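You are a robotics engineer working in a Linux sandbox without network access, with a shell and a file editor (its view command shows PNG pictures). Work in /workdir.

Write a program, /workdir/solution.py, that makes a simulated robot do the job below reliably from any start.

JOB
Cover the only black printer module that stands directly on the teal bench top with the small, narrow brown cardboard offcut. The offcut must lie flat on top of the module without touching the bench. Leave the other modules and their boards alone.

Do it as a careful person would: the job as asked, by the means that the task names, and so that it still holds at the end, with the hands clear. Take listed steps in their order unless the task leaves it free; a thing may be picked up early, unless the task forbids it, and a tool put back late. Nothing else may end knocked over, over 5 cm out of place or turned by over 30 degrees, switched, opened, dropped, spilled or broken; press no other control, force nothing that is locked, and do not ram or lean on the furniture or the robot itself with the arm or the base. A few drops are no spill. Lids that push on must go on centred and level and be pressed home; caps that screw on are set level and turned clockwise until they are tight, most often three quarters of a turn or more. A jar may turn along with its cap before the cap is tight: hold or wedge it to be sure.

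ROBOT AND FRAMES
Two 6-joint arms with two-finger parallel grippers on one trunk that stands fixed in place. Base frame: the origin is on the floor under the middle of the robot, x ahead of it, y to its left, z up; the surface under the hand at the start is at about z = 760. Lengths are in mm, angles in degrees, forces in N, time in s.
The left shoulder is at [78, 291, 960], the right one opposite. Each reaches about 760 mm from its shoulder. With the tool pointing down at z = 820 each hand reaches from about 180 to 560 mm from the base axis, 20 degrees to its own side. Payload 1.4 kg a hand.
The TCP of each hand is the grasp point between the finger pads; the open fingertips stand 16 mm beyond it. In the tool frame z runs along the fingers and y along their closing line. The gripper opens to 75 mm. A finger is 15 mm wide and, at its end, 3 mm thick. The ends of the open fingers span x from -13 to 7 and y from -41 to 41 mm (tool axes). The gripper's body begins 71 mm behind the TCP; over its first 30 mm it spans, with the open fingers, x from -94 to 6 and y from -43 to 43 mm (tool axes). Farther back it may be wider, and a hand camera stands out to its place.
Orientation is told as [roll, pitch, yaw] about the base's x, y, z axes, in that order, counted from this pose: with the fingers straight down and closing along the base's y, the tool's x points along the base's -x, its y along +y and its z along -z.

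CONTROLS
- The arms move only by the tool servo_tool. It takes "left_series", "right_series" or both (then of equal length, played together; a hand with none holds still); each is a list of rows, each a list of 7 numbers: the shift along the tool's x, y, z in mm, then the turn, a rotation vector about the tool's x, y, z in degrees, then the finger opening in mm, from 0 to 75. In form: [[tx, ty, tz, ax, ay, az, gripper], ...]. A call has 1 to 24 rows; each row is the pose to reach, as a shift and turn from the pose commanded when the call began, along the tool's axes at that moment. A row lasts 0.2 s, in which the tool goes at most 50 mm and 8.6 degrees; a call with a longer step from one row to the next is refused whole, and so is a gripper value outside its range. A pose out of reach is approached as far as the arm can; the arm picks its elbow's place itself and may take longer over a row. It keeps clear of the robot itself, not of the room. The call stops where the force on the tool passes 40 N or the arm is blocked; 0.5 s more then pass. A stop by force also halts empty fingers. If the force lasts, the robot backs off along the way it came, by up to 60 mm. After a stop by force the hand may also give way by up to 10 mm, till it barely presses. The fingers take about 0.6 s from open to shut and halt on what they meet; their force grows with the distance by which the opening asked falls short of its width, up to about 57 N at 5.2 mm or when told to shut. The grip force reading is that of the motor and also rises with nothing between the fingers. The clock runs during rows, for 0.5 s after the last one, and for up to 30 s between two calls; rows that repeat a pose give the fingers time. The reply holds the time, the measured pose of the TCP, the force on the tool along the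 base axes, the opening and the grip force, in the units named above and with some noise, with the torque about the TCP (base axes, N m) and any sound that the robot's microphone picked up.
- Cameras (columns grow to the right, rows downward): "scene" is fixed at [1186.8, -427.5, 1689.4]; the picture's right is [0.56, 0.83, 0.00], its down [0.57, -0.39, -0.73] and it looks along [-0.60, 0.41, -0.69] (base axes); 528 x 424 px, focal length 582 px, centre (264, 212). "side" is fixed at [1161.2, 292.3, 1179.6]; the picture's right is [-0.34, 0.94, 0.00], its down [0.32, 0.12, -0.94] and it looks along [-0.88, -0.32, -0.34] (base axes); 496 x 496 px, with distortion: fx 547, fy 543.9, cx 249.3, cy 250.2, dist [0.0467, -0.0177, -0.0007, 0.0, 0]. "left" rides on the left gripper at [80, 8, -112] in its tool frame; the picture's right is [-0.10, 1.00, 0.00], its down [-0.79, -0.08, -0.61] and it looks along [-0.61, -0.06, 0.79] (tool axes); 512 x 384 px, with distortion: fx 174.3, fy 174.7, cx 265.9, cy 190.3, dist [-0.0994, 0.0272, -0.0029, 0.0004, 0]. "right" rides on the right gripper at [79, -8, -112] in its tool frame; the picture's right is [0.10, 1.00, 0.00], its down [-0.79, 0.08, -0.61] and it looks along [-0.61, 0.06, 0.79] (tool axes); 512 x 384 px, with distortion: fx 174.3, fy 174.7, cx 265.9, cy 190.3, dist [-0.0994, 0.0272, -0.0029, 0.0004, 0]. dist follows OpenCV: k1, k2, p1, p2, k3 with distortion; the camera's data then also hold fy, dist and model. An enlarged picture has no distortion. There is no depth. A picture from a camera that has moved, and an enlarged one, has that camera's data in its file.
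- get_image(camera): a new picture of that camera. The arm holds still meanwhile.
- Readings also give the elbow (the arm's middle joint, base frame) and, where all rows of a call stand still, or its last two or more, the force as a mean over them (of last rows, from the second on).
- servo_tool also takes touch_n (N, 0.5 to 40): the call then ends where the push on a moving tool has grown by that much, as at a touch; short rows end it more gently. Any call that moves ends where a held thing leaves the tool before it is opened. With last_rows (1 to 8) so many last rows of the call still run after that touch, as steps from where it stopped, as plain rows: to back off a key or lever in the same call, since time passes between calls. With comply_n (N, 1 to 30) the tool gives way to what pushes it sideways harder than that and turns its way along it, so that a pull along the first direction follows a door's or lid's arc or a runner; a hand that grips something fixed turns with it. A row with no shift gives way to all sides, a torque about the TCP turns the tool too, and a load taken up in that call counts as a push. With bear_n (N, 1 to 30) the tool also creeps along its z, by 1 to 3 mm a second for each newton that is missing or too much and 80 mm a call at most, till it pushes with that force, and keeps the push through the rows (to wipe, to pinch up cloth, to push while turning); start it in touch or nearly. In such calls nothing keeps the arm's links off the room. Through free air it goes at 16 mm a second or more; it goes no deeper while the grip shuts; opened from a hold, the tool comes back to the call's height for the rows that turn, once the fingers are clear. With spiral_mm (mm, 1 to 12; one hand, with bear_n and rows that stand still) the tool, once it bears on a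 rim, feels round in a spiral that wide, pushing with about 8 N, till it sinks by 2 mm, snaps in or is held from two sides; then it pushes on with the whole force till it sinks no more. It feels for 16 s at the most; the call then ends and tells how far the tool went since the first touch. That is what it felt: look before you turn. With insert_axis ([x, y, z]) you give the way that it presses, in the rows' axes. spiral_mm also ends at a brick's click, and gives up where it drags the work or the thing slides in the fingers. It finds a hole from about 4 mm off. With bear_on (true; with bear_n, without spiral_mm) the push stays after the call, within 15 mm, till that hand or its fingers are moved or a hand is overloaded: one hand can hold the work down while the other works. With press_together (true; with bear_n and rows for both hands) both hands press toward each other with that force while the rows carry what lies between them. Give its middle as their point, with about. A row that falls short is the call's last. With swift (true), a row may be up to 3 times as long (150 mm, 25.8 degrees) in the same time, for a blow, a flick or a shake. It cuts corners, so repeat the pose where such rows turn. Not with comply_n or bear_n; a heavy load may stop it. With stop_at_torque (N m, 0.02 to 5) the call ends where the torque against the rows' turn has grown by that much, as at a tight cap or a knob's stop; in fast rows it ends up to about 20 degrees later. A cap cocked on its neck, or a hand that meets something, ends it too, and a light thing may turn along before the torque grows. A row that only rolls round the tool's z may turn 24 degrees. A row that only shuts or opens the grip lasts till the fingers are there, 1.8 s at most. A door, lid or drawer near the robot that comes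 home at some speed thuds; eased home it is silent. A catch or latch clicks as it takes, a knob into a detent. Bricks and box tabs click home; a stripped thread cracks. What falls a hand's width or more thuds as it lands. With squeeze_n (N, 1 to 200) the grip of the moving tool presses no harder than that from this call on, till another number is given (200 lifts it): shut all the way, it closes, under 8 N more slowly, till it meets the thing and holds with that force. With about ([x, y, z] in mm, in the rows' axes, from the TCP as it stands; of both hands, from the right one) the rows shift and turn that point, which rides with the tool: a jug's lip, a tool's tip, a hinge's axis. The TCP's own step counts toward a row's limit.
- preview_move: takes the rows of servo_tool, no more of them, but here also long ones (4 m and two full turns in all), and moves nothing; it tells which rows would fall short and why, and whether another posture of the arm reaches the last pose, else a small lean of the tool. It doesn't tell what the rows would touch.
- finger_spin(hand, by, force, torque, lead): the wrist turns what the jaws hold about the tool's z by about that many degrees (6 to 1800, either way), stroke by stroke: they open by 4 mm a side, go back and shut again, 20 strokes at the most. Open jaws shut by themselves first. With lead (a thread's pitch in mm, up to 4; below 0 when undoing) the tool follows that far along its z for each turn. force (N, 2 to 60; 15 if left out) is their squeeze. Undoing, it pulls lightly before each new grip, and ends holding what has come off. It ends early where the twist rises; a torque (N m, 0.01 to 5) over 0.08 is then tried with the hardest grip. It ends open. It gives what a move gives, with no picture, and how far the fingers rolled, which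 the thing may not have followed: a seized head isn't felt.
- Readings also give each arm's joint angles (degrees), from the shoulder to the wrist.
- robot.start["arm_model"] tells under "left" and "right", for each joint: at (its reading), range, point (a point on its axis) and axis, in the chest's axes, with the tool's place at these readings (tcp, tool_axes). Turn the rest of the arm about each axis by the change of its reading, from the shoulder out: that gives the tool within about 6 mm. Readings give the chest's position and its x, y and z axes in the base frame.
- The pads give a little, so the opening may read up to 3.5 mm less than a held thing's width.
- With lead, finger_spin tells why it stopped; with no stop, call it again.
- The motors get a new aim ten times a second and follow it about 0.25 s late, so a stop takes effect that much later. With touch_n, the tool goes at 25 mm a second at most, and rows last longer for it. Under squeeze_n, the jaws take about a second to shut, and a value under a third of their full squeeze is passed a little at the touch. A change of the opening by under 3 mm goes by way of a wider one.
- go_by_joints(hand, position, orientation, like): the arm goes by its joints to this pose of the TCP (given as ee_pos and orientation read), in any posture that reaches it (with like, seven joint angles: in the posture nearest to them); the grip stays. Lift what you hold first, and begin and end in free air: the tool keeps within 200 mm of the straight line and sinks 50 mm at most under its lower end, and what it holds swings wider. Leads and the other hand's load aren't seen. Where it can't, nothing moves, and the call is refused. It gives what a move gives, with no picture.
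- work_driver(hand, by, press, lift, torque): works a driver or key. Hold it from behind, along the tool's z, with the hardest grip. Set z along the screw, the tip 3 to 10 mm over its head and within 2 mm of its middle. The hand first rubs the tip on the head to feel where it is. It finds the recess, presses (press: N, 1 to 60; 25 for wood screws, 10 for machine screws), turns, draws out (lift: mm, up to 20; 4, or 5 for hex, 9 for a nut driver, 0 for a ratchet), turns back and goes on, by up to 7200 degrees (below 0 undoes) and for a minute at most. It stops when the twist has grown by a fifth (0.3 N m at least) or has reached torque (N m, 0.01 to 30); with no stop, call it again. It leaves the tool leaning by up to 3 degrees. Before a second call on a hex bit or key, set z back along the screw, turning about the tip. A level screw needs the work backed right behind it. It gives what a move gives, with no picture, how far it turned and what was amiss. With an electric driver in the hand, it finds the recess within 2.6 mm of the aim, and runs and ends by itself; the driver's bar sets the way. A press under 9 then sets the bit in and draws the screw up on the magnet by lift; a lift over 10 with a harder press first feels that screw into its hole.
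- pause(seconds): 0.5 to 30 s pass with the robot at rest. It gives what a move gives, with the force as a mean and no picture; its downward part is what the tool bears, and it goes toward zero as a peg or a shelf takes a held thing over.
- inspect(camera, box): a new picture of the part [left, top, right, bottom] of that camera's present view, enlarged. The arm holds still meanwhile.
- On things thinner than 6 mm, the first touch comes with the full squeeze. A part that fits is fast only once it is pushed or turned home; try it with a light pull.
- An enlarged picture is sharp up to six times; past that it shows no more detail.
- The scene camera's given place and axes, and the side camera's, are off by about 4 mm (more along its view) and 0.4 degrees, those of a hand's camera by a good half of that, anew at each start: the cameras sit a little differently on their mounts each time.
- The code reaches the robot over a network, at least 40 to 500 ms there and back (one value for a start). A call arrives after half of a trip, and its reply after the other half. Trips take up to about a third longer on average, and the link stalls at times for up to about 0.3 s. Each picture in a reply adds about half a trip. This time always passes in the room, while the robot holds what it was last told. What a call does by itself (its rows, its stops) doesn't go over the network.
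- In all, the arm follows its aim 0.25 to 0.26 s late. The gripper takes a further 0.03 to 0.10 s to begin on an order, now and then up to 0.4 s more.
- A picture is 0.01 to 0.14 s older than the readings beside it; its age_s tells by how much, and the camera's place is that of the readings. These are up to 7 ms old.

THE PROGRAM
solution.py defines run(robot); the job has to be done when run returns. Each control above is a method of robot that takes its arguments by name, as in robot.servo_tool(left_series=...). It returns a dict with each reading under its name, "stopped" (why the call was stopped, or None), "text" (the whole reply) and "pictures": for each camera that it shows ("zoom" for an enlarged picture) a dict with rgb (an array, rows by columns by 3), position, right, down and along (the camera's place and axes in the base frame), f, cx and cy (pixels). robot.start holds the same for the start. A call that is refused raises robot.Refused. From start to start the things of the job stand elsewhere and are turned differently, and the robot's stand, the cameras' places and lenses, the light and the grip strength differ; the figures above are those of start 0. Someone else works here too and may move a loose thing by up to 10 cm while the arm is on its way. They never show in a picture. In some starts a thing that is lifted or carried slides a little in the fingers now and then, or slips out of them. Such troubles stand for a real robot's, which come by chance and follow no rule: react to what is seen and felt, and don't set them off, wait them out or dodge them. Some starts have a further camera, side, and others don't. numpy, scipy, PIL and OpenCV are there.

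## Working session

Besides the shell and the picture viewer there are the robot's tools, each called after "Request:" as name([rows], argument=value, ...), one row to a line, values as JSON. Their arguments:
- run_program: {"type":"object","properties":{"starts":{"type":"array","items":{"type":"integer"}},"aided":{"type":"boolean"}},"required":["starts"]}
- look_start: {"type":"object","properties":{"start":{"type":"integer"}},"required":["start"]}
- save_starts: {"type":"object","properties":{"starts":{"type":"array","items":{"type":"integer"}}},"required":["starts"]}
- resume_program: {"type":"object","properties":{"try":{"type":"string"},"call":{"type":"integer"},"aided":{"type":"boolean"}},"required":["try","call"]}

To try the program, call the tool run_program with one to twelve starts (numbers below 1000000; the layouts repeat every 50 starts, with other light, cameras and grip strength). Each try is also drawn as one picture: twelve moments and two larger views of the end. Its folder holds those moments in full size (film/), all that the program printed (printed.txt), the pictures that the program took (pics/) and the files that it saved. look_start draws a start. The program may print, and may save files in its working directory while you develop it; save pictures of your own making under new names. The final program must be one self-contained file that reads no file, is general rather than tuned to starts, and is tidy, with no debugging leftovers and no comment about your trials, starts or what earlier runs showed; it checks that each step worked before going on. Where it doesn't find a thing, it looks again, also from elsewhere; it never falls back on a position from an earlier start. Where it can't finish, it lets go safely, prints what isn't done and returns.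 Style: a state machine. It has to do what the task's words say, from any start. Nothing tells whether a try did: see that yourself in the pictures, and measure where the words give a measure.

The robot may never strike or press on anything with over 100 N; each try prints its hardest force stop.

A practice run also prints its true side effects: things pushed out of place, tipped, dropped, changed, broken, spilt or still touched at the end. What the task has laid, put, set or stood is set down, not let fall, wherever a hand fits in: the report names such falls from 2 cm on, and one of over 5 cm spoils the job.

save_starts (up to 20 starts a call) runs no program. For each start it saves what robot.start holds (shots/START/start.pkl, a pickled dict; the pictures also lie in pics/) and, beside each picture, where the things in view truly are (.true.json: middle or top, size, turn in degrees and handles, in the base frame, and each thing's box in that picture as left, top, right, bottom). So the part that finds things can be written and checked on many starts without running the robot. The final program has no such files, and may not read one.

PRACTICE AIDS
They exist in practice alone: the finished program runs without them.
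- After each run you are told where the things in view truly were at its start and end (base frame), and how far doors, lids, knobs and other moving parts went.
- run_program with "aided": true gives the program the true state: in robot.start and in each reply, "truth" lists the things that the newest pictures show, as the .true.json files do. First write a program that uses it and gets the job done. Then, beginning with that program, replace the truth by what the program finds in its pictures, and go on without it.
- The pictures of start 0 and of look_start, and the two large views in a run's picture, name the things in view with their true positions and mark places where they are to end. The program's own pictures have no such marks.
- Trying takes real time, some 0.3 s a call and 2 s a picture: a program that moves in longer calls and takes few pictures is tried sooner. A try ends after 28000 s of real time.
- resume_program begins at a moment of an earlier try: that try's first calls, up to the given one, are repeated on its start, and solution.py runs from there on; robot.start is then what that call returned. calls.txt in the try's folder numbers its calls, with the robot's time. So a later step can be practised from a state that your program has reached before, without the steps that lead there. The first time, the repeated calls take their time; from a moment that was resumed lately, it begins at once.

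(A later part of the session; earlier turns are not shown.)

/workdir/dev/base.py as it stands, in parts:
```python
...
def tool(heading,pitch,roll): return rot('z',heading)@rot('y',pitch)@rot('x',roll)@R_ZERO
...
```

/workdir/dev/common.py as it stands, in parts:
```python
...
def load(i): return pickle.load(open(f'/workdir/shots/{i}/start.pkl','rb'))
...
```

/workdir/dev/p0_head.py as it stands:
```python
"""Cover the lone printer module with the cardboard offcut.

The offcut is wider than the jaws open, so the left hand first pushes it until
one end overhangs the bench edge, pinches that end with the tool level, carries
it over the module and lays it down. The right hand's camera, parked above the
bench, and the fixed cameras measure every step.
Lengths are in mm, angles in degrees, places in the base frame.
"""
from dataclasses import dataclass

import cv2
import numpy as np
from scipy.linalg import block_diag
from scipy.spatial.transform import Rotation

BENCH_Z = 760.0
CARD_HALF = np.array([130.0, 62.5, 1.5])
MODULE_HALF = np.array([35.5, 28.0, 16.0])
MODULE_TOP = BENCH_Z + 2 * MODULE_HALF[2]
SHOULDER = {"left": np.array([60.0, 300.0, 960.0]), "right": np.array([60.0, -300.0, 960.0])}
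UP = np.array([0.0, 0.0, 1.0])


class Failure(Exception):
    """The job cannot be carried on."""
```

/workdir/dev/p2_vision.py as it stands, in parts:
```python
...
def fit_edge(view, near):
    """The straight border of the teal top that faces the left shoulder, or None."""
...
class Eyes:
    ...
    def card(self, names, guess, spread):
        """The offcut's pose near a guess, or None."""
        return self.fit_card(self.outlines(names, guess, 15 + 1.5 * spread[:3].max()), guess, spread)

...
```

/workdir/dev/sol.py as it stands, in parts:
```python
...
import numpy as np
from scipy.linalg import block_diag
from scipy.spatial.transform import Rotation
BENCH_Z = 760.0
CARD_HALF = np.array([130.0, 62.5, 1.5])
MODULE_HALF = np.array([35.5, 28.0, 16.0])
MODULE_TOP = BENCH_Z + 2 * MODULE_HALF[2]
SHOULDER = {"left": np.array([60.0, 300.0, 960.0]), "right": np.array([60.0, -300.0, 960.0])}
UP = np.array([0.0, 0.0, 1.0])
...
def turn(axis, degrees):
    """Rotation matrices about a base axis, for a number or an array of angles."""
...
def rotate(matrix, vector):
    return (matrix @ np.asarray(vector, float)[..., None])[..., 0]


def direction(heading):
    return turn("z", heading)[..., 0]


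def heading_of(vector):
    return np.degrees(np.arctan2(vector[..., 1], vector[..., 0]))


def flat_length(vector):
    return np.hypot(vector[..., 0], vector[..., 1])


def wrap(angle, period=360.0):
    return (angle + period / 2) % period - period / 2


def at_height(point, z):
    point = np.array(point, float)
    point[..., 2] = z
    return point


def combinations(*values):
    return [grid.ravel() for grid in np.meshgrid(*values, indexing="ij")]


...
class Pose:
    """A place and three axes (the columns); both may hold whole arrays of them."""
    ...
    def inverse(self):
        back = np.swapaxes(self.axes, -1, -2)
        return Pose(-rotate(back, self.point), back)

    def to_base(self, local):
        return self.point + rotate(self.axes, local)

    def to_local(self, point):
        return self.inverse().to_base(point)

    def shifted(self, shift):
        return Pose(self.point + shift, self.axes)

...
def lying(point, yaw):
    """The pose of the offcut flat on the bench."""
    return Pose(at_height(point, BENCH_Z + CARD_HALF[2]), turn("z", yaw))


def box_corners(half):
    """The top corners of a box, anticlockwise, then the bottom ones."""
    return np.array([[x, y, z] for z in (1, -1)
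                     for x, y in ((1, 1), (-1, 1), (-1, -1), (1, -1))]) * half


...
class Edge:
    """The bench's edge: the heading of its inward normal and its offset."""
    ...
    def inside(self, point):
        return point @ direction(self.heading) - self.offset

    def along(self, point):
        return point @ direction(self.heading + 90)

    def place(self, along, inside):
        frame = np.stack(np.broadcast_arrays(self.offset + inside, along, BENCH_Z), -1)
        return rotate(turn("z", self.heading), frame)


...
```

```bash
cd /workdir/dev
cat > p3_plan.py <<'E'
# ------------------------------------------------------------------- reach

LEVEL_TOOL = np.array([[0.0, 0.0, 1.0], [0.0, 1.0, 0.0], [-1.0, 0.0, 0.0]])
WRIST = np.array([-44.0, 0.0, -166.3])
TIP = np.array([-3.0, 0.0, 16.0])
JOINT_LOW = np.array([-140.0, -80.0, 30.0, -86.0, 18.0, -114.0])
JOINT_HIGH = np.array([165.0, 110.0, 168.0, 86.0, 162.0, 114.0])
TRUNK_FRONT = 200.0


def tool_axes(heading, pitch, roll):
    """Fingers toward a heading, pitched down from level, rolled about themselves."""
    return turn("z", heading) @ turn("y", pitch) @ turn("x", roll) @ LEVEL_TOOL


def posture_of(hand, tool):
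    """The wrist's swing, radius and height about the shoulder; the hand's pitch, yaw and roll."""
    wrist = tool.to_base(WRIST) - SHOULDER[hand]
    swing = heading_of(wrist)
    axes = turn("z", -swing) @ tool.axes @ LEVEL_TOOL.T
    angles = np.degrees([np.arctan2(-axes[..., 2, 0], axes[..., 0, 0]), np.arcsin(np.clip(axes[..., 1, 0], -1, 1)),
                         np.arctan2(-axes[..., 1, 2], axes[..., 1, 1])])
    return np.stack([swing, flat_length(wrist), wrist[..., 2], *angles], -1)


def tool_in(hand, posture):
    swing, radius, height, pitch, yaw, roll = np.moveaxis(posture, -1, 0)
    axes = turn("z", swing) @ turn("y", pitch) @ turn("z", yaw) @ turn("x", roll) @ LEVEL_TOOL
    wrist = SHOULDER[hand] + radius[..., None] * direction(swing) + height[..., None] * UP
    return Pose(wrist - rotate(axes, WRIST), axes)


def joints_of(hand, tool):
    """The six joint angles; beyond the arm's length the elbow's angle runs out of its range."""
    upper, fore, bend = 264.0, np.hypot(245, 60), np.degrees(np.arctan2(60, 245))
    side = np.sign(SHOULDER[hand][1])
    swing, radius, height, pitch, yaw, roll = np.moveaxis(posture_of(hand, tool), -1, 0)
    out, rise = radius - 20 - 74 * np.cos(np.radians(pitch)), height + 74 * np.sin(np.radians(pitch))
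    cosine = (out ** 2 + rise ** 2 - upper ** 2 - fore ** 2) / (2 * upper * fore)
    fold = np.arccos(np.clip(cosine, -1, 1))
    shoulder = np.degrees(np.arctan2(out, rise) - np.arctan2(fore * np.sin(fold), upper + fore * np.cos(fold)))
    elbow = np.degrees(fold) + bend - 100 * np.maximum(cosine - 1, 0)
    return np.stack([-side * swing, shoulder, elbow, pitch - shoulder - elbow + 90, 90 + side * yaw, -side * roll], -1)


def ease(hand, tool):
    """How freely the arm takes a pose: under 0 it cannot, from 1 on it has room to spare."""
    joints = joints_of(hand, tool)
    slack = np.minimum(joints - JOINT_LOW, JOINT_HIGH - joints) / [8, 8, 20, 8, 8, 8]
    return np.minimum(slack.min(axis=-1), (tool.to_base(WRIST)[..., 0] - TRUNK_FRONT) / 25)


def finger_points(opening):
    return np.array([[x, side * (opening / 2 + y), z] for side in (-1, 1)
                     for x, y, z in ((-13, 3, 16), (7, 3, 16), (-53, 13, -28), (7, 13, -28))])


def body_points(opening):
    half = max(43.0, opening / 2 + 23)
    return np.array([[x, side * y, z] for side in (-1, 1)
                     for x, y, z in ((-94, half, -71), (-44, half, -71), (6, half, -71), (-94, 43, -101),
                                     (70, 30, -92), (100, 30, -112), (-84, 40, -190), (-4, 40, -190))])


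def placed(tool, points):
    """Points of the hand in the base frame, along the last axis but one."""
    return tool.point[..., None, :] + points @ np.swapaxes(tool.axes, -1, -2)


@dataclass
class Site:
    """The bench's edge, the things on it and the module's middle."""
    edge: Edge
    clutter: Clutter
    module: np.ndarray

    def gap(self, points):
        return np.minimum(self.clutter.gap(points), flat_length(points - self.module) - 46)

    def off_bench(self, points):
        return np.maximum(-self.edge.inside(points), points[..., 2] - BENCH_Z).min(axis=-1)

    def off_things(self, points):
        return np.maximum(self.gap(points), points[..., 2] - MODULE_TOP).min(axis=-1)


# ---------------------------------------------------------------- planning

SAFE_INSIDE = 50.0
PINCH_OPENING, STAND_OFF, HOVER = 64.0, 55.0, 85.0
LAY_TILT, LAY_OPENING, LAY_HOVER, RETREAT = 6.0, 44.0, 35.0, 60.0


def end_grips():
    """The tool's poses, in the offcut's frame, for holding its +x end."""
    across, skew, roll = combinations([-42, -21, 0, 21, 42], np.arange(-60, 61, 15), [-90, 90])
    grips = Pose(np.column_stack([110 + 0 * across, across, 0 * across]), tool_axes(180 + skew, 0, roll))
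    clear = placed(grips.inverse(), box_corners(CARD_HALF))[..., 2].min(axis=-1) > -50
    return grips[clear]


def backed(tool, distance):
    """A tool pose drawn back level, against the way its fingers point."""
    return tool.shifted(-distance * direction(heading_of(tool.axes[..., 2])))


def lay_options(hand, grips, site):
    """For each grip, the best tilted pose of the offcut on the module, and how good it is."""
    headings = heading_of(site.module - SHOULDER[hand]) + np.arange(-100, 101, 5)
    grip = grips[:, None]
    axes = turn("z", headings) @ turn("y", LAY_TILT) @ turn("z", -heading_of(grip.axes[..., 2]))
    rest = MODULE_TOP + CARD_HALF[2] + MODULE_HALF[0] * np.tan(np.radians(LAY_TILT))
    cards = Pose(np.broadcast_to(at_height(site.module, rest), axes.shape[:-1]), axes)
    tools = cards @ grip
    away = backed(tools, RETREAT)
    merit = np.min([ease(hand, tools), ease(hand, tools.shifted(LAY_HOVER * UP)), ease(hand, away)]
                   + [(site.off_things(placed(tool, body_points(LAY_OPENING))) - 3) / 15 for tool in (tools, away)], 0)
    merit = np.minimum(merit, 1) - 0.002 * np.abs(posture_of(hand, tools)[..., 4])
    best = np.arange(len(merit)), merit.argmax(axis=1)
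    return cards[best], merit[best]


def outward(card, edge):
    """The same offcut with its +x end toward the bench's edge."""
    return Pose(card.point, card.axes @ turn("z", 180 * (card.axes[..., 0] @ direction(edge.heading) > 0)))


def pinch_options(hand, cards, site):
    """For each pose of the offcut, the best tool pose for pinching it, and how good it is."""
    grips = end_grips()
    index, pitch = combinations(np.arange(len(grips.point)), [0, 4, 8, 12])
    level = outward(cards, site.edge)[:, None] @ grips[index]
    heading = heading_of(level.axes[..., 2])
    tools = Pose(level.point + 3 * UP, turn("z", heading) @ turn("y", pitch) @ turn("z", -heading) @ level.axes)
    ready = backed(tools, STAND_OFF)
    room = site.off_bench(placed(tools, np.vstack([finger_points(PINCH_OPENING), body_points(PINCH_OPENING)])))
    merit = np.min([ease(hand, tools), ease(hand, ready), ease(hand, ready.shifted(HOVER * UP)), (room - 10) / 16,
                    np.broadcast_to(lay_options(hand, grips, site)[1][index] + 0.15, room.shape)], 0)
    lever = np.abs(grips.point[index, 1] + 110 * np.tan(np.radians(heading_of(grips.axes[index, :, 2]))) * -1)
    merit = np.minimum(merit, 1) - 0.02 * pitch - 0.001 * lever
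    best = np.arange(len(merit)), merit.argmax(axis=1)
    return tools[best], merit[best]
E
cat > t4.py <<'E'
from sol import *
import pickle,time
np.set_printoptions(precision=1,suppress=True,linewidth=250)
L=pickle.load(open('layouts.pkl','rb'))
class NoClutter:
    def gap(s,p): return np.full(p.shape[:-1],500.)
print(len(end_grips().point))
for i in (2,5,12,0):
    p,yaw,mod,off=L[i]; site=Site(Edge(-45,off),NoClutter(),mod)
    A=np.arange(200,800,25); Y=np.arange(-90,91,15)
    y,a=combinations(Y,A); t=time.time()
    tools,m=pinch_options('left',lying(site.edge.place(a,52.),135+y),site)
    print(i,'off',round(off),'card',site.edge.along(p).round(),site.edge.inside(p).round(),wrap(yaw-135,180),'lay',lay_options('left',end_grips(),site)[1].max(),time.time()-t)
    print('    ',''.join('%4d'%x for x in A))
    for k,row in enumerate(m.reshape(len(Y),-1)): print('%4d'%Y[k],''.join('%4d'%round(10*x) if x>0 else '   .' for x in row))
E
cat p0_head.py p1_geom.py p2_vision.py p3_plan.py > sol.py; python3 t4.py
```

```text
58
2 off 184 card 290.0 105.0 -25.0 lay 0.9390037239986447 8.55140495300293
      200 225 250 275 300 325 350 375 400 425 450 475 500 525 550 575 600 625 650 675 700 725 750 775
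 -90    .   .   .   .   .   .   .   .   .   .   .   .   .   .   .   .   .   .   .   .   .   .   .   .
 -75    .   .   .   .   .   .   .   .   .   .   .   .   .   .   .   .   .   .   .   .   .   .   .   .
 -60    .   .   .   .   .   .   .   .   .   1   .   .   .   .   .   .   .   .   .   .   .   .   .   .
 -45    .   .   .   .   .   .   .   .   .   2   1   .   .   4   6   7   7   7   7   7   7   8   8   9
 -30    .   .   .   .   .   .   .   .   .   0   1   .   .   .   6   7   8   8   8   7   8   8   9   9
 -15    .   .   .   .   .   .   .   .   .   1   1   .   .   .   4   7   7   8   8   8   8   8   9   9
   0    .   .   .   .   .   .   .   .   .   .   .   .   .   0   7   7   8   8   8   8   8   8   9   9
  15    .   .   .   .   .   .   .   .   .   .   .   .   .   .   1   7   7   8   8   8   8   8   9   9
  30    .   .   .   .   .   .   .   .   .   .   .   .   .   0   1   0   6   7   8   8   8   8   9   9
  45    .   .   .   .   .   .   .   .   .   .   .   .   .   .   2   1   .   4   7   7   8   8   9   9
  60    .   .   .   .   .   .   .   .   .   .   .   .   .   .   .   1   .   .   1   7   7   8   8   8
  75    .   .   .   .   .   .   .   .   .   .   .   .   .   .   .   .   .   .   .   .   .   .   .   .
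  90    .   .   .   .   .   .   .   .   .   .   .   .   .   .   .   .   .   .   .   .   .   .   .   .
5 off 177 card 411.0 86.0 48.0 lay 0.9995562844540469 0.6486115455627441
      200 225 250 275 300 325 350 375 400 425 450 475 500 525 550 575 600 625 650 675 700 725 750 775
 -90    .   .   .   .   .   .   .   .   .   .   .   .   .   .   .   .   .   .   .   .   .   .   .   .
 -75    .   .   .   .   .   .   .   .   .   .   .   .   .   .   .   .   .   .   .   .   .   .   .   .
 -60    .   .   .   .   .   .   .   .   .   .   .   .   .   .   .   .   .   .   .   .   .   .   .   .
 -45    .   .   .   .   .   .   .   .   .   1   .   .   .   5   6   7   7   7   7   7   7   8   8   8
 -30    .   .   .   .   .   .   .   .   .   1   .   .   .   .   7   7   8   8   7   7   8   8   9   9
 -15    .   .   .   .   .   .   .   .   .   0   .   .   .   .   4   7   7   8   7   7   8   8   9   9
   0    .   .   .   .   .   .   .   .   .   .   .   .   .   1   7   7   8   8   8   8   8   8   9   9
  15    .   .   .   .   .   .   .   .   .   .   .   .   .   .   1   7   7   8   8   8   8   8   9   9
  30    .   .   .   .   .   .   .   .   .   .   .   .   .   .   0   .   7   8   8   8   8   8   9   9
  45    .   .   .   .   .   .   .   .   .   .   .   .   .   .   1   .   .   4   7   7   8   8   9   8
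  60    .   .   .   .   .   .   .   .   .   .   .   .   .   .   .   .   .   .   2   7   7   8   8   8
  75    .   .   .   .   .   .   .   .   .   .   .   .   .   .   .   .   .   .   .   .   .   .   .   .
  90    .   .   .   .   .   .   .   .   .   .   .   .   .   .   .   .   .   .   .   .   .   .   .   .
12 off 225 card 641.0 113.0 80.0 lay 0.9759777631758086 0.8793959617614746
      200 225 250 275 300 325 350 375 400 425 450 475 500 525 550 575 600 625 650 675 700 725 750 775
 -90    .   .   .   .   .   .   .   .   .   .   .   .   .   .   .   .   .   .   .   .   .   .   .   .
 -75    .   .   .   .   .   .   .   .   .   .   .   .   .   .   .   .   .   .   .   .   .   .   .   .
 -60    .   .   .   .   .   1   .   .   .   5   5   5   3   2   1   .   .   .   .   .   .   .   .   .
 -45    .   .   .   .   .   .   .   .   .   3   6   5   4   3   5   5   6   6   7   7   7   7   3   .
 -30    .   .   .   .   .   2   0   .   .   1   4   6   4   3   3   6   7   8   8   9   9   9   9   7
 -15    .   .   .   .   .   1   .   .   .   5   6   6   6   4   3   4   6   7   8   8   9   9  10  10
   0    .   .   .   .   .   .   .   .   .   .   4   6   5   5   5   6   7   7   8   8   9   9   9  10
  15    .   .   .   .   .   .   .   .   .   .   .   3   5   5   3   4   7   8   8   9   9  10  10   9
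  30    .   .   .   .   .   .   .   .   .   .   .   .   1   5   3   2   3   7   7   8   9   9  10  10
  45    .   .   .   .   .   .   .   .   .   .   .   .   .   .   2   3   2   2   7   7   8   8   8   9
  60    .   .   .   .   .   .   .   .   .   .   .   .   .   .   .   .   .   .   0   2   4   3   7   7
  75    .   .   .   .   .   .   .   .   .   .   .   .   .   .   .   .   .   .   .   .   .   .   .   .
  90    .   .   .   .   .   .   .   .   .   .   .   .   .   .   .   .   .   .   .   .   .   .   .   .
0 off 149 card 428.0 88.0 30.0 lay 0.9545359798887663 5.218796253204346
      200 225 250 275 300 325 350 375 400 425 450 475 500 525 550 575 600 625 650 675 700 725 750 775
 -90    .   .   .   .   .   .   .   .   .   .   .   .   .   .   .   .   .   .   .   .   .   .   .   .
 -75    .   .   .   .   .   .   .   .   .   .   .   .   .   .   .   .   .   .   .   .   .   .   .   .
 -60    .   .   .   .   .   .   .   .   .   .   .   .   .   .   .   .   .   .   .   .   .   .   .   .
 -45    .   .   0   .   .   .   .   .   .   .   .   .   .   6   6   6   6   5   5   7   7   6   6   6
 -30    .   .   .   .   .   .   .   .   .   .   .   .   .   1   6   6   5   5   6   7   7   8   8   9
 -15    .   .   .   .   .   .   .   .   .   .   .   .   .   .   6   6   5   5   4   7   7   8   8   9
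   0    .   .   .   .   .   .   .   .   .   .   .   .   .   3   5   6   6   6   6   6   7   8   8   9
  15    .   .   .   .   .   .   .   .   .   .   .   .   .   .   2   4   6   7   7   7   7   8   8   9
  30    .   .   .   .   .   .   .   .   .   .   .   .   .   .   .   1   5   7   7   7   7   7   8   9
  45    .   .   .   .   .   .   .   .   .   .   .   .   .   .   .   .   .   6   7   7   7   7   8   8
  60    .   .   .   .   .   .   .   .   .   .   .   .   .   .   .   .   .   .   5   7   7   7   7   7
  75    .   .   .   .   .   .   .   .   .   .   .   .   .   .   .   .   .   .   .   .   .   .   .   .
  90    .   .   .   .   .   .   .   .   .   .   .   .   .   .   .   .   .   .   .   .   .   .   .   .
```

```bash
cd /workdir/dev; sed -i "s/pinch_options('left'/pinch_options('right'/; s/lay_options('left'/lay_options('right'/" t4.py; export OMP_NUM_THREADS=1; python3 t4.py | cut -c1-90; nproc
```

```text
58
2 off 184 card 290.0 105.0 -25.0 lay -0.36275269146200945 7.048971176147461
      200 225 250 275 300 325 350 375 400 425 450 475 500 525 550 575 600 625 650 675 700 
 -90    .   .   .   .   .   .   .   .   .   .   .   .   .   .   .   .   .   .   .   .   . 
 -75    .   .   .   .   .   .   .   .   .   .   .   .   .   .   .   .   .   .   .   .   . 
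 -60    .   .   .   .   .   .   .   .   .   .   .   .   .   .   .   .   .   .   .   .   . 
 -45    .   .   .   .   .   .   .   .   .   .   .   .   .   .   .   .   .   .   .   .   . 
 -30    .   .   .   .   .   .   .   .   .   .   .   .   .   .   .   .   .   .   .   .   . 
 -15    .   .   .   .   .   .   .   .   .   .   .   .   .   .   .   .   .   .   .   .   . 
   0    .   .   .   .   .   .   .   .   .   .   .   .   .   .   .   .   .   .   .   .   . 
  15    .   .   .   .   .   .   .   .   .   .   .   .   .   .   .   .   .   .   .   .   . 
  30    .   .   .   .   .   .   .   .   .   .   .   .   .   .   .   .   .   .   .   .   . 
  45    .   .   .   .   .   .   .   .   .   .   .   .   .   .   .   .   .   .   .   .   . 
  60    .   .   .   .   .   .   .   .   .   .   .   .   .   .   .   .   .   .   .   .   . 
  75    .   .   .   .   .   .   .   .   .   .   .   .   .   .   .   .   .   .   .   .   . 
  90    .   .   .   .   .   .   .   .   .   .   .   .   .   .   .   .   .   .   .   .   . 
5 off 177 card 411.0 86.0 48.0 lay 0.9062627477517934 0.4640378952026367
      200 225 250 275 300 325 350 375 400 425 450 475 500 525 550 575 600 625 650 675 700 
 -90    .   .   .   .   .   .   .   .   .   .   .   .   .   .   .   .   .   .   .   .   . 
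 -75    .   .   .   .   .   .   .   .   .   .   .   .   .   .   .   .   .   .   .   .   . 
 -60    .   .   .   .   .   .   .   .   .   .   .   .   .   .   .   .   .   .   .   .   . 
 -45    .   .   .   .   .   .   .   .   .   .   .   .   .   .   .   .   .   .   .   .   . 
 -30    .   .   .   .   .   .   .   .   .   .   .   .   .   .   .   .   .   .   .   .   . 
 -15    .   .   .   .   .   .   .   .   .   .   .   .   .   .   .   .   .   .   .   .   . 
   0    .   .   .   .   .   .   .   .   .   .   .   .   0   1   1   1   .   .   .   .   . 
  15    .   .   .   .   .   .   .   .   .   .   .   .   .   .   .   .   .   .   .   .   . 
  30    .   .   .   .   .   .   .   .   .   .   .   .   .   .   .   1   .   .   .   .   . 
  45    .   .   .   .   .   .   .   .   .   .   .   .   .   .   .   1   .   .   .   .   . 
  60    .   .   .   .   .   .   .   .   .   .   .   .   .   .   .   0   .   .   .   .   . 
  75    .   .   .   .   .   .   .   .   .   .   .   .   .   .   .   .   .   .   .   .   . 
  90    .   .   .   .   .   .   .   .   .   .   .   .   .   .   .   .   .   .   .   .   . 
12 off 225 card 641.0 113.0 80.0 lay 0.9392940355351123 0.44022274017333984
      200 225 250 275 300 325 350 375 400 425 450 475 500 525 550 575 600 625 650 675 700 
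 -90    .   .   .   .   .   .   .   .   .   .   .   .   .   .   .   .   .   .   .   .   . 
 -75    .   .   .   .   .   .   .   .   .   .   .   .   .   .   .   .   .   .   .   .   . 
 -60    .   .   .   .   .   .   .   .   .   .   .   .   .   .   .   .   .   .   .   .   . 
 -45    .   .   .   .   .   .   .   .   .   .   .   .   .   .   .   .   .   .   .   .   . 
 -30    .   .   .   .   .   .   .   .   .   .   .   .   .   .   .   .   .   .   .   .   . 
 -15    .   .   .   .   .   .   .   .   .   .   .   1   2   2   .   .   .   .   .   .   . 
   0    .   .   .   .   .   .   .   .   .   .   0   4   5   3   4   1   .   .   .   .   . 
  15    .   .   .   .   .   .   .   .   .   .   .   1   4   4   5   6   1   .   .   .   . 
  30    .   .   .   .   .   .   .   .   .   .   .   1   2   4   5   6   2   .   .   .   . 
  45    .   .   .   .   .   .   .   .   .   .   .   .   5   5   5   6   .   .   .   .   . 
  60    .   .   .   .   .   .   .   .   .   .   .   .   2   3   5   6   4   .   .   .   . 
  75    .   .   .   .   .   .   .   .   .   .   .   .   .   .   .   .   .   .   .   .   . 
  90    .   .   .   .   .   .   .   .   .   .   .   .   .   .   .   .   .   .   .   .   . 
0 off 149 card 428.0 88.0 30.0 lay 0.893919206667533 0.9996943473815918
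      200 225 250 275 300 325 350 375 400 425 450 475 500 525 550 575 600 625 650 675 700 
 -90    .   .   .   .   .   .   .   .   .   .   .   .   .   .   .   .   .   .   .   .   . 
 -75    .   .   .   .   .   .   .   .   .   .   .   .   .   .   .   .   .   .   .   .   . 
 -60    .   .   .   .   .   .   .   .   .   .   .   .   .   .   .   .   .   .   .   .   . 
 -45    .   .   .   .   .   .   .   .   .   .   .   .   .   .   .   .   .   .   .   .   . 
 -30    .   .   .   .   .   .   .   .   .   .   .   .   .   .   .   .   .   .   .   .   . 
 -15    .   .   .   .   .   .   .   .   .   .   .   .   .   .   .   .   .   .   .   .   . 
   0    .   .   .   .   .   .   .   .   .   .   .   .   .   0   1   .   .   .   .   .   . 
  15    .   .   .   .   .   .   .   .   .   .   .   .   .   .   .   .   .   .   .   .   . 
  30    .   .   .   .   .   .   .   .   .   .   .   .   .   .   .   .   .   .   .   .   . 
  45    .   .   .   .   .   .   .   .   .   .   .   .   .   .   .   .   .   .   .   .   . 
  60    .   .   .   .   .   .   .   .   .   .   .   .   .   .   .   .   .   .   .   .   . 
  75    .   .   .   .   .   .   .   .   .   .   .   .   .   .   .   .   .   .   .   .   . 
  90    .   .   .   .   .   .   .   .   .   .   .   .   .   .   .   .   .   .   .   .   . 
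1
```

```bash
cd /workdir/dev
cat > p3b_push.py <<'E'


STRIDE, STRIDES, START_GAP = 10.0, 30, 26.0
GYRATION, FRICTION_CONE = 100.0, 36.0
NEW_CONTACT_COST = 40.0
FINGER_STYLES = np.column_stack(combinations([0, 15, 30, 42], [0, 12, 22], [-80, 0, 80]))


def pushing_tools(hand, tips, ways, styles):
    """Tool poses with the shut fingertips at these places, and what each costs.

    A style is the hand's lean toward the shoulder, its lean along the push and its roll.
    The cost is endless where the arm cannot reach, or the tip would dig in or ride up.
    """
    radial = heading_of(tips - SHOULDER[hand])
    lean = styles[..., 1:2] * ways - styles[..., 0:1] * direction(radial)
    toward = heading_of(lean)
    axes = (turn("z", toward) @ turn("y", flat_length(lean)) @ turn("z", -toward)
            @ tool_axes(radial + styles[..., 2], 90, 0))
    tools = Pose(tips - axes @ TIP, axes)
    body = placed(tools, body_points(0)) - tips[..., None, :]
    overhang = (np.sum(body[..., :6, :] * ways[..., None, :], -1) / body[..., :6, 2]).max(axis=-1)
    fingers = axes[..., 2]
    give = 1 - fingers[..., 2] ** 2 + 1.3 * fingers[..., 2] * np.sum(fingers * ways, -1)
    room = np.minimum(ease(hand, tools), ease(hand, tools.shifted(HOVER * UP)))
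    works = (room > 0.3) & (give > 0.05) & (overhang < 1.7) & (body[..., 2].min(axis=-1) > 25)
    cost = 20 * np.maximum(1 - room, 0) + 40 * np.maximum(0.3 - give, 0) + 15 * np.maximum(overhang - 0.8, 0)
    return tools, np.where(works, cost + 0.1 * styles[..., 0] + 0.02 * np.abs(styles[..., 2]), np.inf)


class Pushes:
    """Straight pushes on the offcut's rim, in its own frame, and how it follows them."""

    def __init__(self, contacts, normals, skews):
        index, skew = combinations(np.arange(len(contacts)), skews)
        self.normals = np.asarray(normals)[index]
        self.ways = direction(self.normals + skew)
        self.tips = np.asarray(contacts)[index, None] + STRIDE * np.arange(STRIDES + 1)[:, None] * self.ways[:, None]
        points, yaws, grips = [np.zeros((len(index), 3))], [np.zeros(len(index))], []
        for tip in np.swapaxes(self.tips, 0, 1):
            lever = tip - points[-1]
            rate = np.cross(lever, self.ways)[:, 2] / (GYRATION ** 2 + flat_length(lever) ** 2)
            drift = self.ways - rate[:, None] * np.cross(UP, lever)
            grips.append((np.abs(wrap(heading_of(drift) - self.normals - yaws[-1])) < FRICTION_CONE)
                         & (np.abs(skew - yaws[-1]) < 50))
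            points.append(points[-1] + STRIDE * drift)
            yaws.append(yaws[-1] + STRIDE * np.degrees(rate))
        self.cards = Pose(np.stack(points[:-1], 1), turn("z", np.stack(yaws[:-1], 1)))
        self.sticks = np.stack(grips, 1)

    @classmethod
    def all_round(cls):
        rim = [([x, side * CARD_HALF[1], 0], -90 * side) for side in (-1, 1) for x in np.linspace(-100, 100, 9)]
        rim += [([side * CARD_HALF[0], y, 0], 90 + 90 * side) for side in (-1, 1) for y in (-36, -18, 0, 18, 36)]
        return cls(*zip(*rim), [-30, -15, 0, 15, 30])


@dataclass
class Push:
    """A chosen push; `normal` is the pushed side's inward heading in the offcut's frame."""
    hand: str
    style: np.ndarray
    normal: float
    contact: np.ndarray
    way: np.ndarray
    length: float
    cost: float
    fresh: bool


class PushPlanner:
    """Looks two pushes ahead for a way to a place where the left hand can pinch the offcut."""
    ALONG_STEP, YAW_STEP, RADIUS_STEP = 25, 10, 20

    def __init__(self, site):
        self.site, self.pushes = site, Pushes.all_round()
        self.alongs = site.edge.along(SHOULDER["left"]) + np.arange(-200, 651, self.ALONG_STEP)
        along, yaw = combinations(self.alongs, np.arange(0, 180, self.YAW_STEP))
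        cards = lying(site.edge.place(along, SAFE_INSIDE + 4), yaw)
        merit = pinch_options("left", cards, site)[1] - (self.card_room(cards) < 20)
        merit = minimum_filter(merit.reshape(len(self.alongs), -1), 3, mode=("nearest", "wrap")).ravel()
        self.feasible = merit.max() > 0
        goal = np.where(merit > min(0.3, merit.max() / 2), 80 * (1 - merit), np.inf)
        travel = 0.6 * np.abs(along[:, None] - along) + 1.5 * np.abs(wrap(yaw[:, None] - yaw, 180))
        self.remaining = (goal + travel + NEW_CONTACT_COST * (travel > 0)).min(axis=1).reshape(len(self.alongs), -1)
        radius, bearing = combinations(np.arange(0, 1000, self.RADIUS_STEP), np.arange(0, 360, self.YAW_STEP))
        self.effort = {}
        for hand, shoulder in SHOULDER.items():
            tips = at_height(shoulder + radius[:, None] * direction(0), BENCH_Z)
            cost = pushing_tools(hand, tips[:, None], direction(bearing)[:, None], FINGER_STYLES)[1]
            self.effort[hand] = cost.min(axis=1).reshape(-1, 360 // self.YAW_STEP)

    def card_room(self, cards):
        """The least gap between the offcut's rim and other things."""
        rim = np.array([[x, y, 0] for x in (-1, -0.5, 0, 0.5, 1) for y in (-1, 1)] + [[-1, 0, 0], [1, 0, 0]])
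        return self.site.gap(placed(cards, rim * CARD_HALF)).min(axis=-1)

    def cost_left(self, cards):
        """A guess at what it still takes to bring the offcut from there to a pinch."""
        edge = self.site.edge
        row = np.round((edge.along(cards.point) - self.alongs[0]) / self.ALONG_STEP).astype(int)
        column = np.round(cards.yaw / self.YAW_STEP).astype(int) % self.remaining.shape[1]
        short = np.maximum(edge.inside(cards.point) - SAFE_INSIDE - 8, 0)
        return self.remaining[np.clip(row, 0, len(self.alongs) - 1), column] + np.minimum(4 * short, 40 + 0.8 * short)

    def play(self, card, pushes):
        """The offcut's and the tip's places along each push, and what going so far costs."""
        edge = self.site.edge
        frame = Pose(card.point[..., None, None, :], card.axes[..., None, None, :, :])
        cards, tips = frame @ pushes.cards, at_height(frame.to_base(pushes.tips), BENCH_Z)
        ways = rotate(frame.axes, pushes.ways[:, None])
        inside, room = edge.inside(cards.point), self.card_room(cards)
        allowed = (pushes.sticks & (inside >= np.minimum(SAFE_INSIDE, inside[..., :1]) - 1)
                   & (room >= np.minimum(15, room[..., :1])) & (edge.inside(tips) > 20) & (self.site.gap(tips) > 15))
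        cost = np.where(np.logical_and.accumulate(allowed, -1), 0.2 * STRIDE * np.arange(STRIDES + 1), np.inf)
        cost[..., 0] = np.inf
        return cards, tips, ways, cost

    def room_to_start(self, tips, ways):
        start = tips[..., :1, :] - START_GAP * ways
        return np.where((self.site.edge.inside(start) > 20) & (self.site.gap(start) > 15), NEW_CONTACT_COST, np.inf)

    def rough_effort(self, tips, ways):
        """The cost of the easier hand's best style, up to each stride."""
        efforts = []
        for hand, table in self.effort.items():
            offset = tips - SHOULDER[hand]
            row = np.minimum(np.ceil((flat_length(offset) + 10) / self.RADIUS_STEP).astype(int), len(table) - 1)
            column = np.round((heading_of(ways) - heading_of(offset)) / self.YAW_STEP).astype(int) % table.shape[1]
            efforts.append(np.maximum.accumulate(table[row, column], -1) + self.hand_cost(hand))
        return np.min(efforts, axis=0)

    @staticmethod
    def hand_cost(hand):
        return 0.0 if hand == "left" else 100.0

    def best_of(self, card, pushes, hand, styles, fresh):
        cards, tips, ways, cost = self.play(card, pushes)
        places = tips.copy()
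        if fresh:
            cost = cost + self.room_to_start(tips, ways)
            places[:, 0] -= START_GAP * ways[:, 0]
        tools, effort = pushing_tools(hand, places[:, :, None], ways[:, :, None], styles)
        effort[self.site.off_things(placed(tools, np.vstack([finger_points(0), body_points(0)]))) < 10] = np.inf
        effort = np.maximum.accumulate(effort, 1)
        cost = cost + effort.min(axis=-1) + self.hand_cost(hand)
        total = cost + self.cost_left(cards)
        midway = np.nonzero(np.isfinite(cost) & (np.arange(STRIDES + 1) % 4 == 0))
        if len(midway[0]):
            later, later_tips, later_ways, more = self.play(cards[midway], self.pushes)
            more += (self.room_to_start(later_tips, later_ways) + self.rough_effort(later_tips, later_ways)
                     + self.cost_left(later))
            total[midway] = np.minimum(total[midway], cost[midway] + more.min(axis=(1, 2)))
        index, strides = np.unravel_index(total.argmin(), total.shape)
        return Push(hand, styles[effort[index, strides].argmin()], pushes.normals[index], tips[index, 0],
                    ways[index, 0], STRIDE * strides, total[index, strides], fresh)

    def start(self, card):
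        """The best push from a new contact, or None."""
        best = self.best_of(card, self.pushes, "left", FINGER_STYLES, True)
        if best.cost > 300:
            best = min(best, self.best_of(card, self.pushes, "right", FINGER_STYLES, True), key=lambda push: push.cost)
        return best if np.isfinite(best.cost) else None

    def go_on(self, card, tip, push):
        """The best way to carry on from where the fingertip is, or None if it has lost the rim."""
        inward = direction(push.normal)
        local = at_height(card.to_local(tip), 0)
        gap = -local @ inward - np.abs(inward) @ CARD_HALF
        contact = local + gap * inward
        side = np.cross(UP, inward)
        if not -18 < gap < 45 or abs(contact @ side) > np.abs(side) @ CARD_HALF - 12:
            return None
        last = wrap(heading_of(push.way) - card.yaw - push.normal)
        pushes = Pushes([contact], [push.normal], last + np.arange(-24, 25, 6))
        best = self.best_of(card, pushes, push.hand, push.style[None], False)
        return best if np.isfinite(best.cost) else None
E
sed -i 's/^from scipy.linalg import block_diag/from scipy.linalg import block_diag\nfrom scipy.ndimage import minimum_filter/' p0_head.py
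cat > t5.py <<'E'
from sol import *
import pickle,time,sys
np.set_printoptions(precision=1,suppress=True,linewidth=250)
L=pickle.load(open('layouts.pkl','rb'))
class NoClutter:
    def gap(s,p): return np.full(p.shape[:-1],500.)
def sim(card,tip,way,d,c):
    for _ in range(int(d/2)):
        lever=at_height(tip-card.point,0); rate=np.cross(lever,way)[2]/(c*c+lever@lever)
        card=lying(card.point+2*(way-rate*np.cross(UP,lever)),card.yaw+2*np.degrees(rate)); tip=tip+2*way
    return card,tip
for i in eval(sys.argv[1]):
    p,yaw,mod,off=L[i]; site=Site(Edge(-45,off),NoClutter(),mod); t=time.process_time(); P=PushPlanner(site); card=lying(p,yaw); t0=time.process_time()-t
    st=lambda c:'(%d,%d,%d)'%(site.edge.along(c.point),site.edge.inside(c.point),wrap(c.yaw-135,180))
    s=st(card); push=None; n=0
    while n<30:
        m=pinch_options('left',card[None],site)[1][0]
        if m>0.5: break
        n+=1; new=P.start(card); on=P.go_on(card,tip,push) if push else None
        push=on if on and (not new or on.cost<new.cost+10) else new
        if push is None: s+=' NONE'; break
        if push.fresh: tip=push.contact; s+=' %s|%s %s L%d c%d:'%(st(card),push.hand[0],push.style,push.length,push.cost)
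        card,tip=sim(card,tip,push.way,min(push.length,50),float(sys.argv[2])); s+='.'
    print(i,s,st(card),'m%.2f'%m,'t %.1f %.1f'%(t0,(time.process_time()-t-t0)/max(n,1)),flush=True)
E
cat > mk.sh <<'E'
cd /workdir/dev; cat p0_head.py p1_geom.py p2_vision.py p3_plan.py p3b_push.py $(ls p4_arm.py p5_job.py 2>/dev/null) > sol.py
E
sh mk.sh; export OMP_NUM_THREADS=1; time python3 t5.py "range(6)" 100
```

```text
0 (427,88,30) (427,88,30)|l [ 0 12  0] L40 c155:.... (574,73,4) m0.60 t 3.4 6.4
1 (560,136,-25) (560,136,-25)|l [42  0  0] L120 c105:.. (625,64,-17) m0.74 t 2.0 5.2
2 (289,104,-25) (289,104,-25)|l [15 22  0] L200 c187:..... (510,57,-11)|l [30 22  0] L60 c104:..... (618,49,-4) m0.60 t 1.2 5.1
3 (462,96,-16) (462,96,-16)|l [30 22  0] L140 c118:... (601,54,-3) m0.75 t 3.8 7.5
4 (311,53,76) (311,53,76)|l [15 22  0] L280 c202:...... (594,94,52)|l [30 12  0] L100 c85:.. (679,55,39) m0.67 t 1.4 4.6
5 (410,85,48) (410,85,48)|l [ 0 12  0] L80 c162:... (538,50,33)|l [30 22  0] L130 c94:.. (637,51,28) m0.75 t 1.8 3.0
real	2m59.626s
user	1m6.647s
sys	1m49.010s
```

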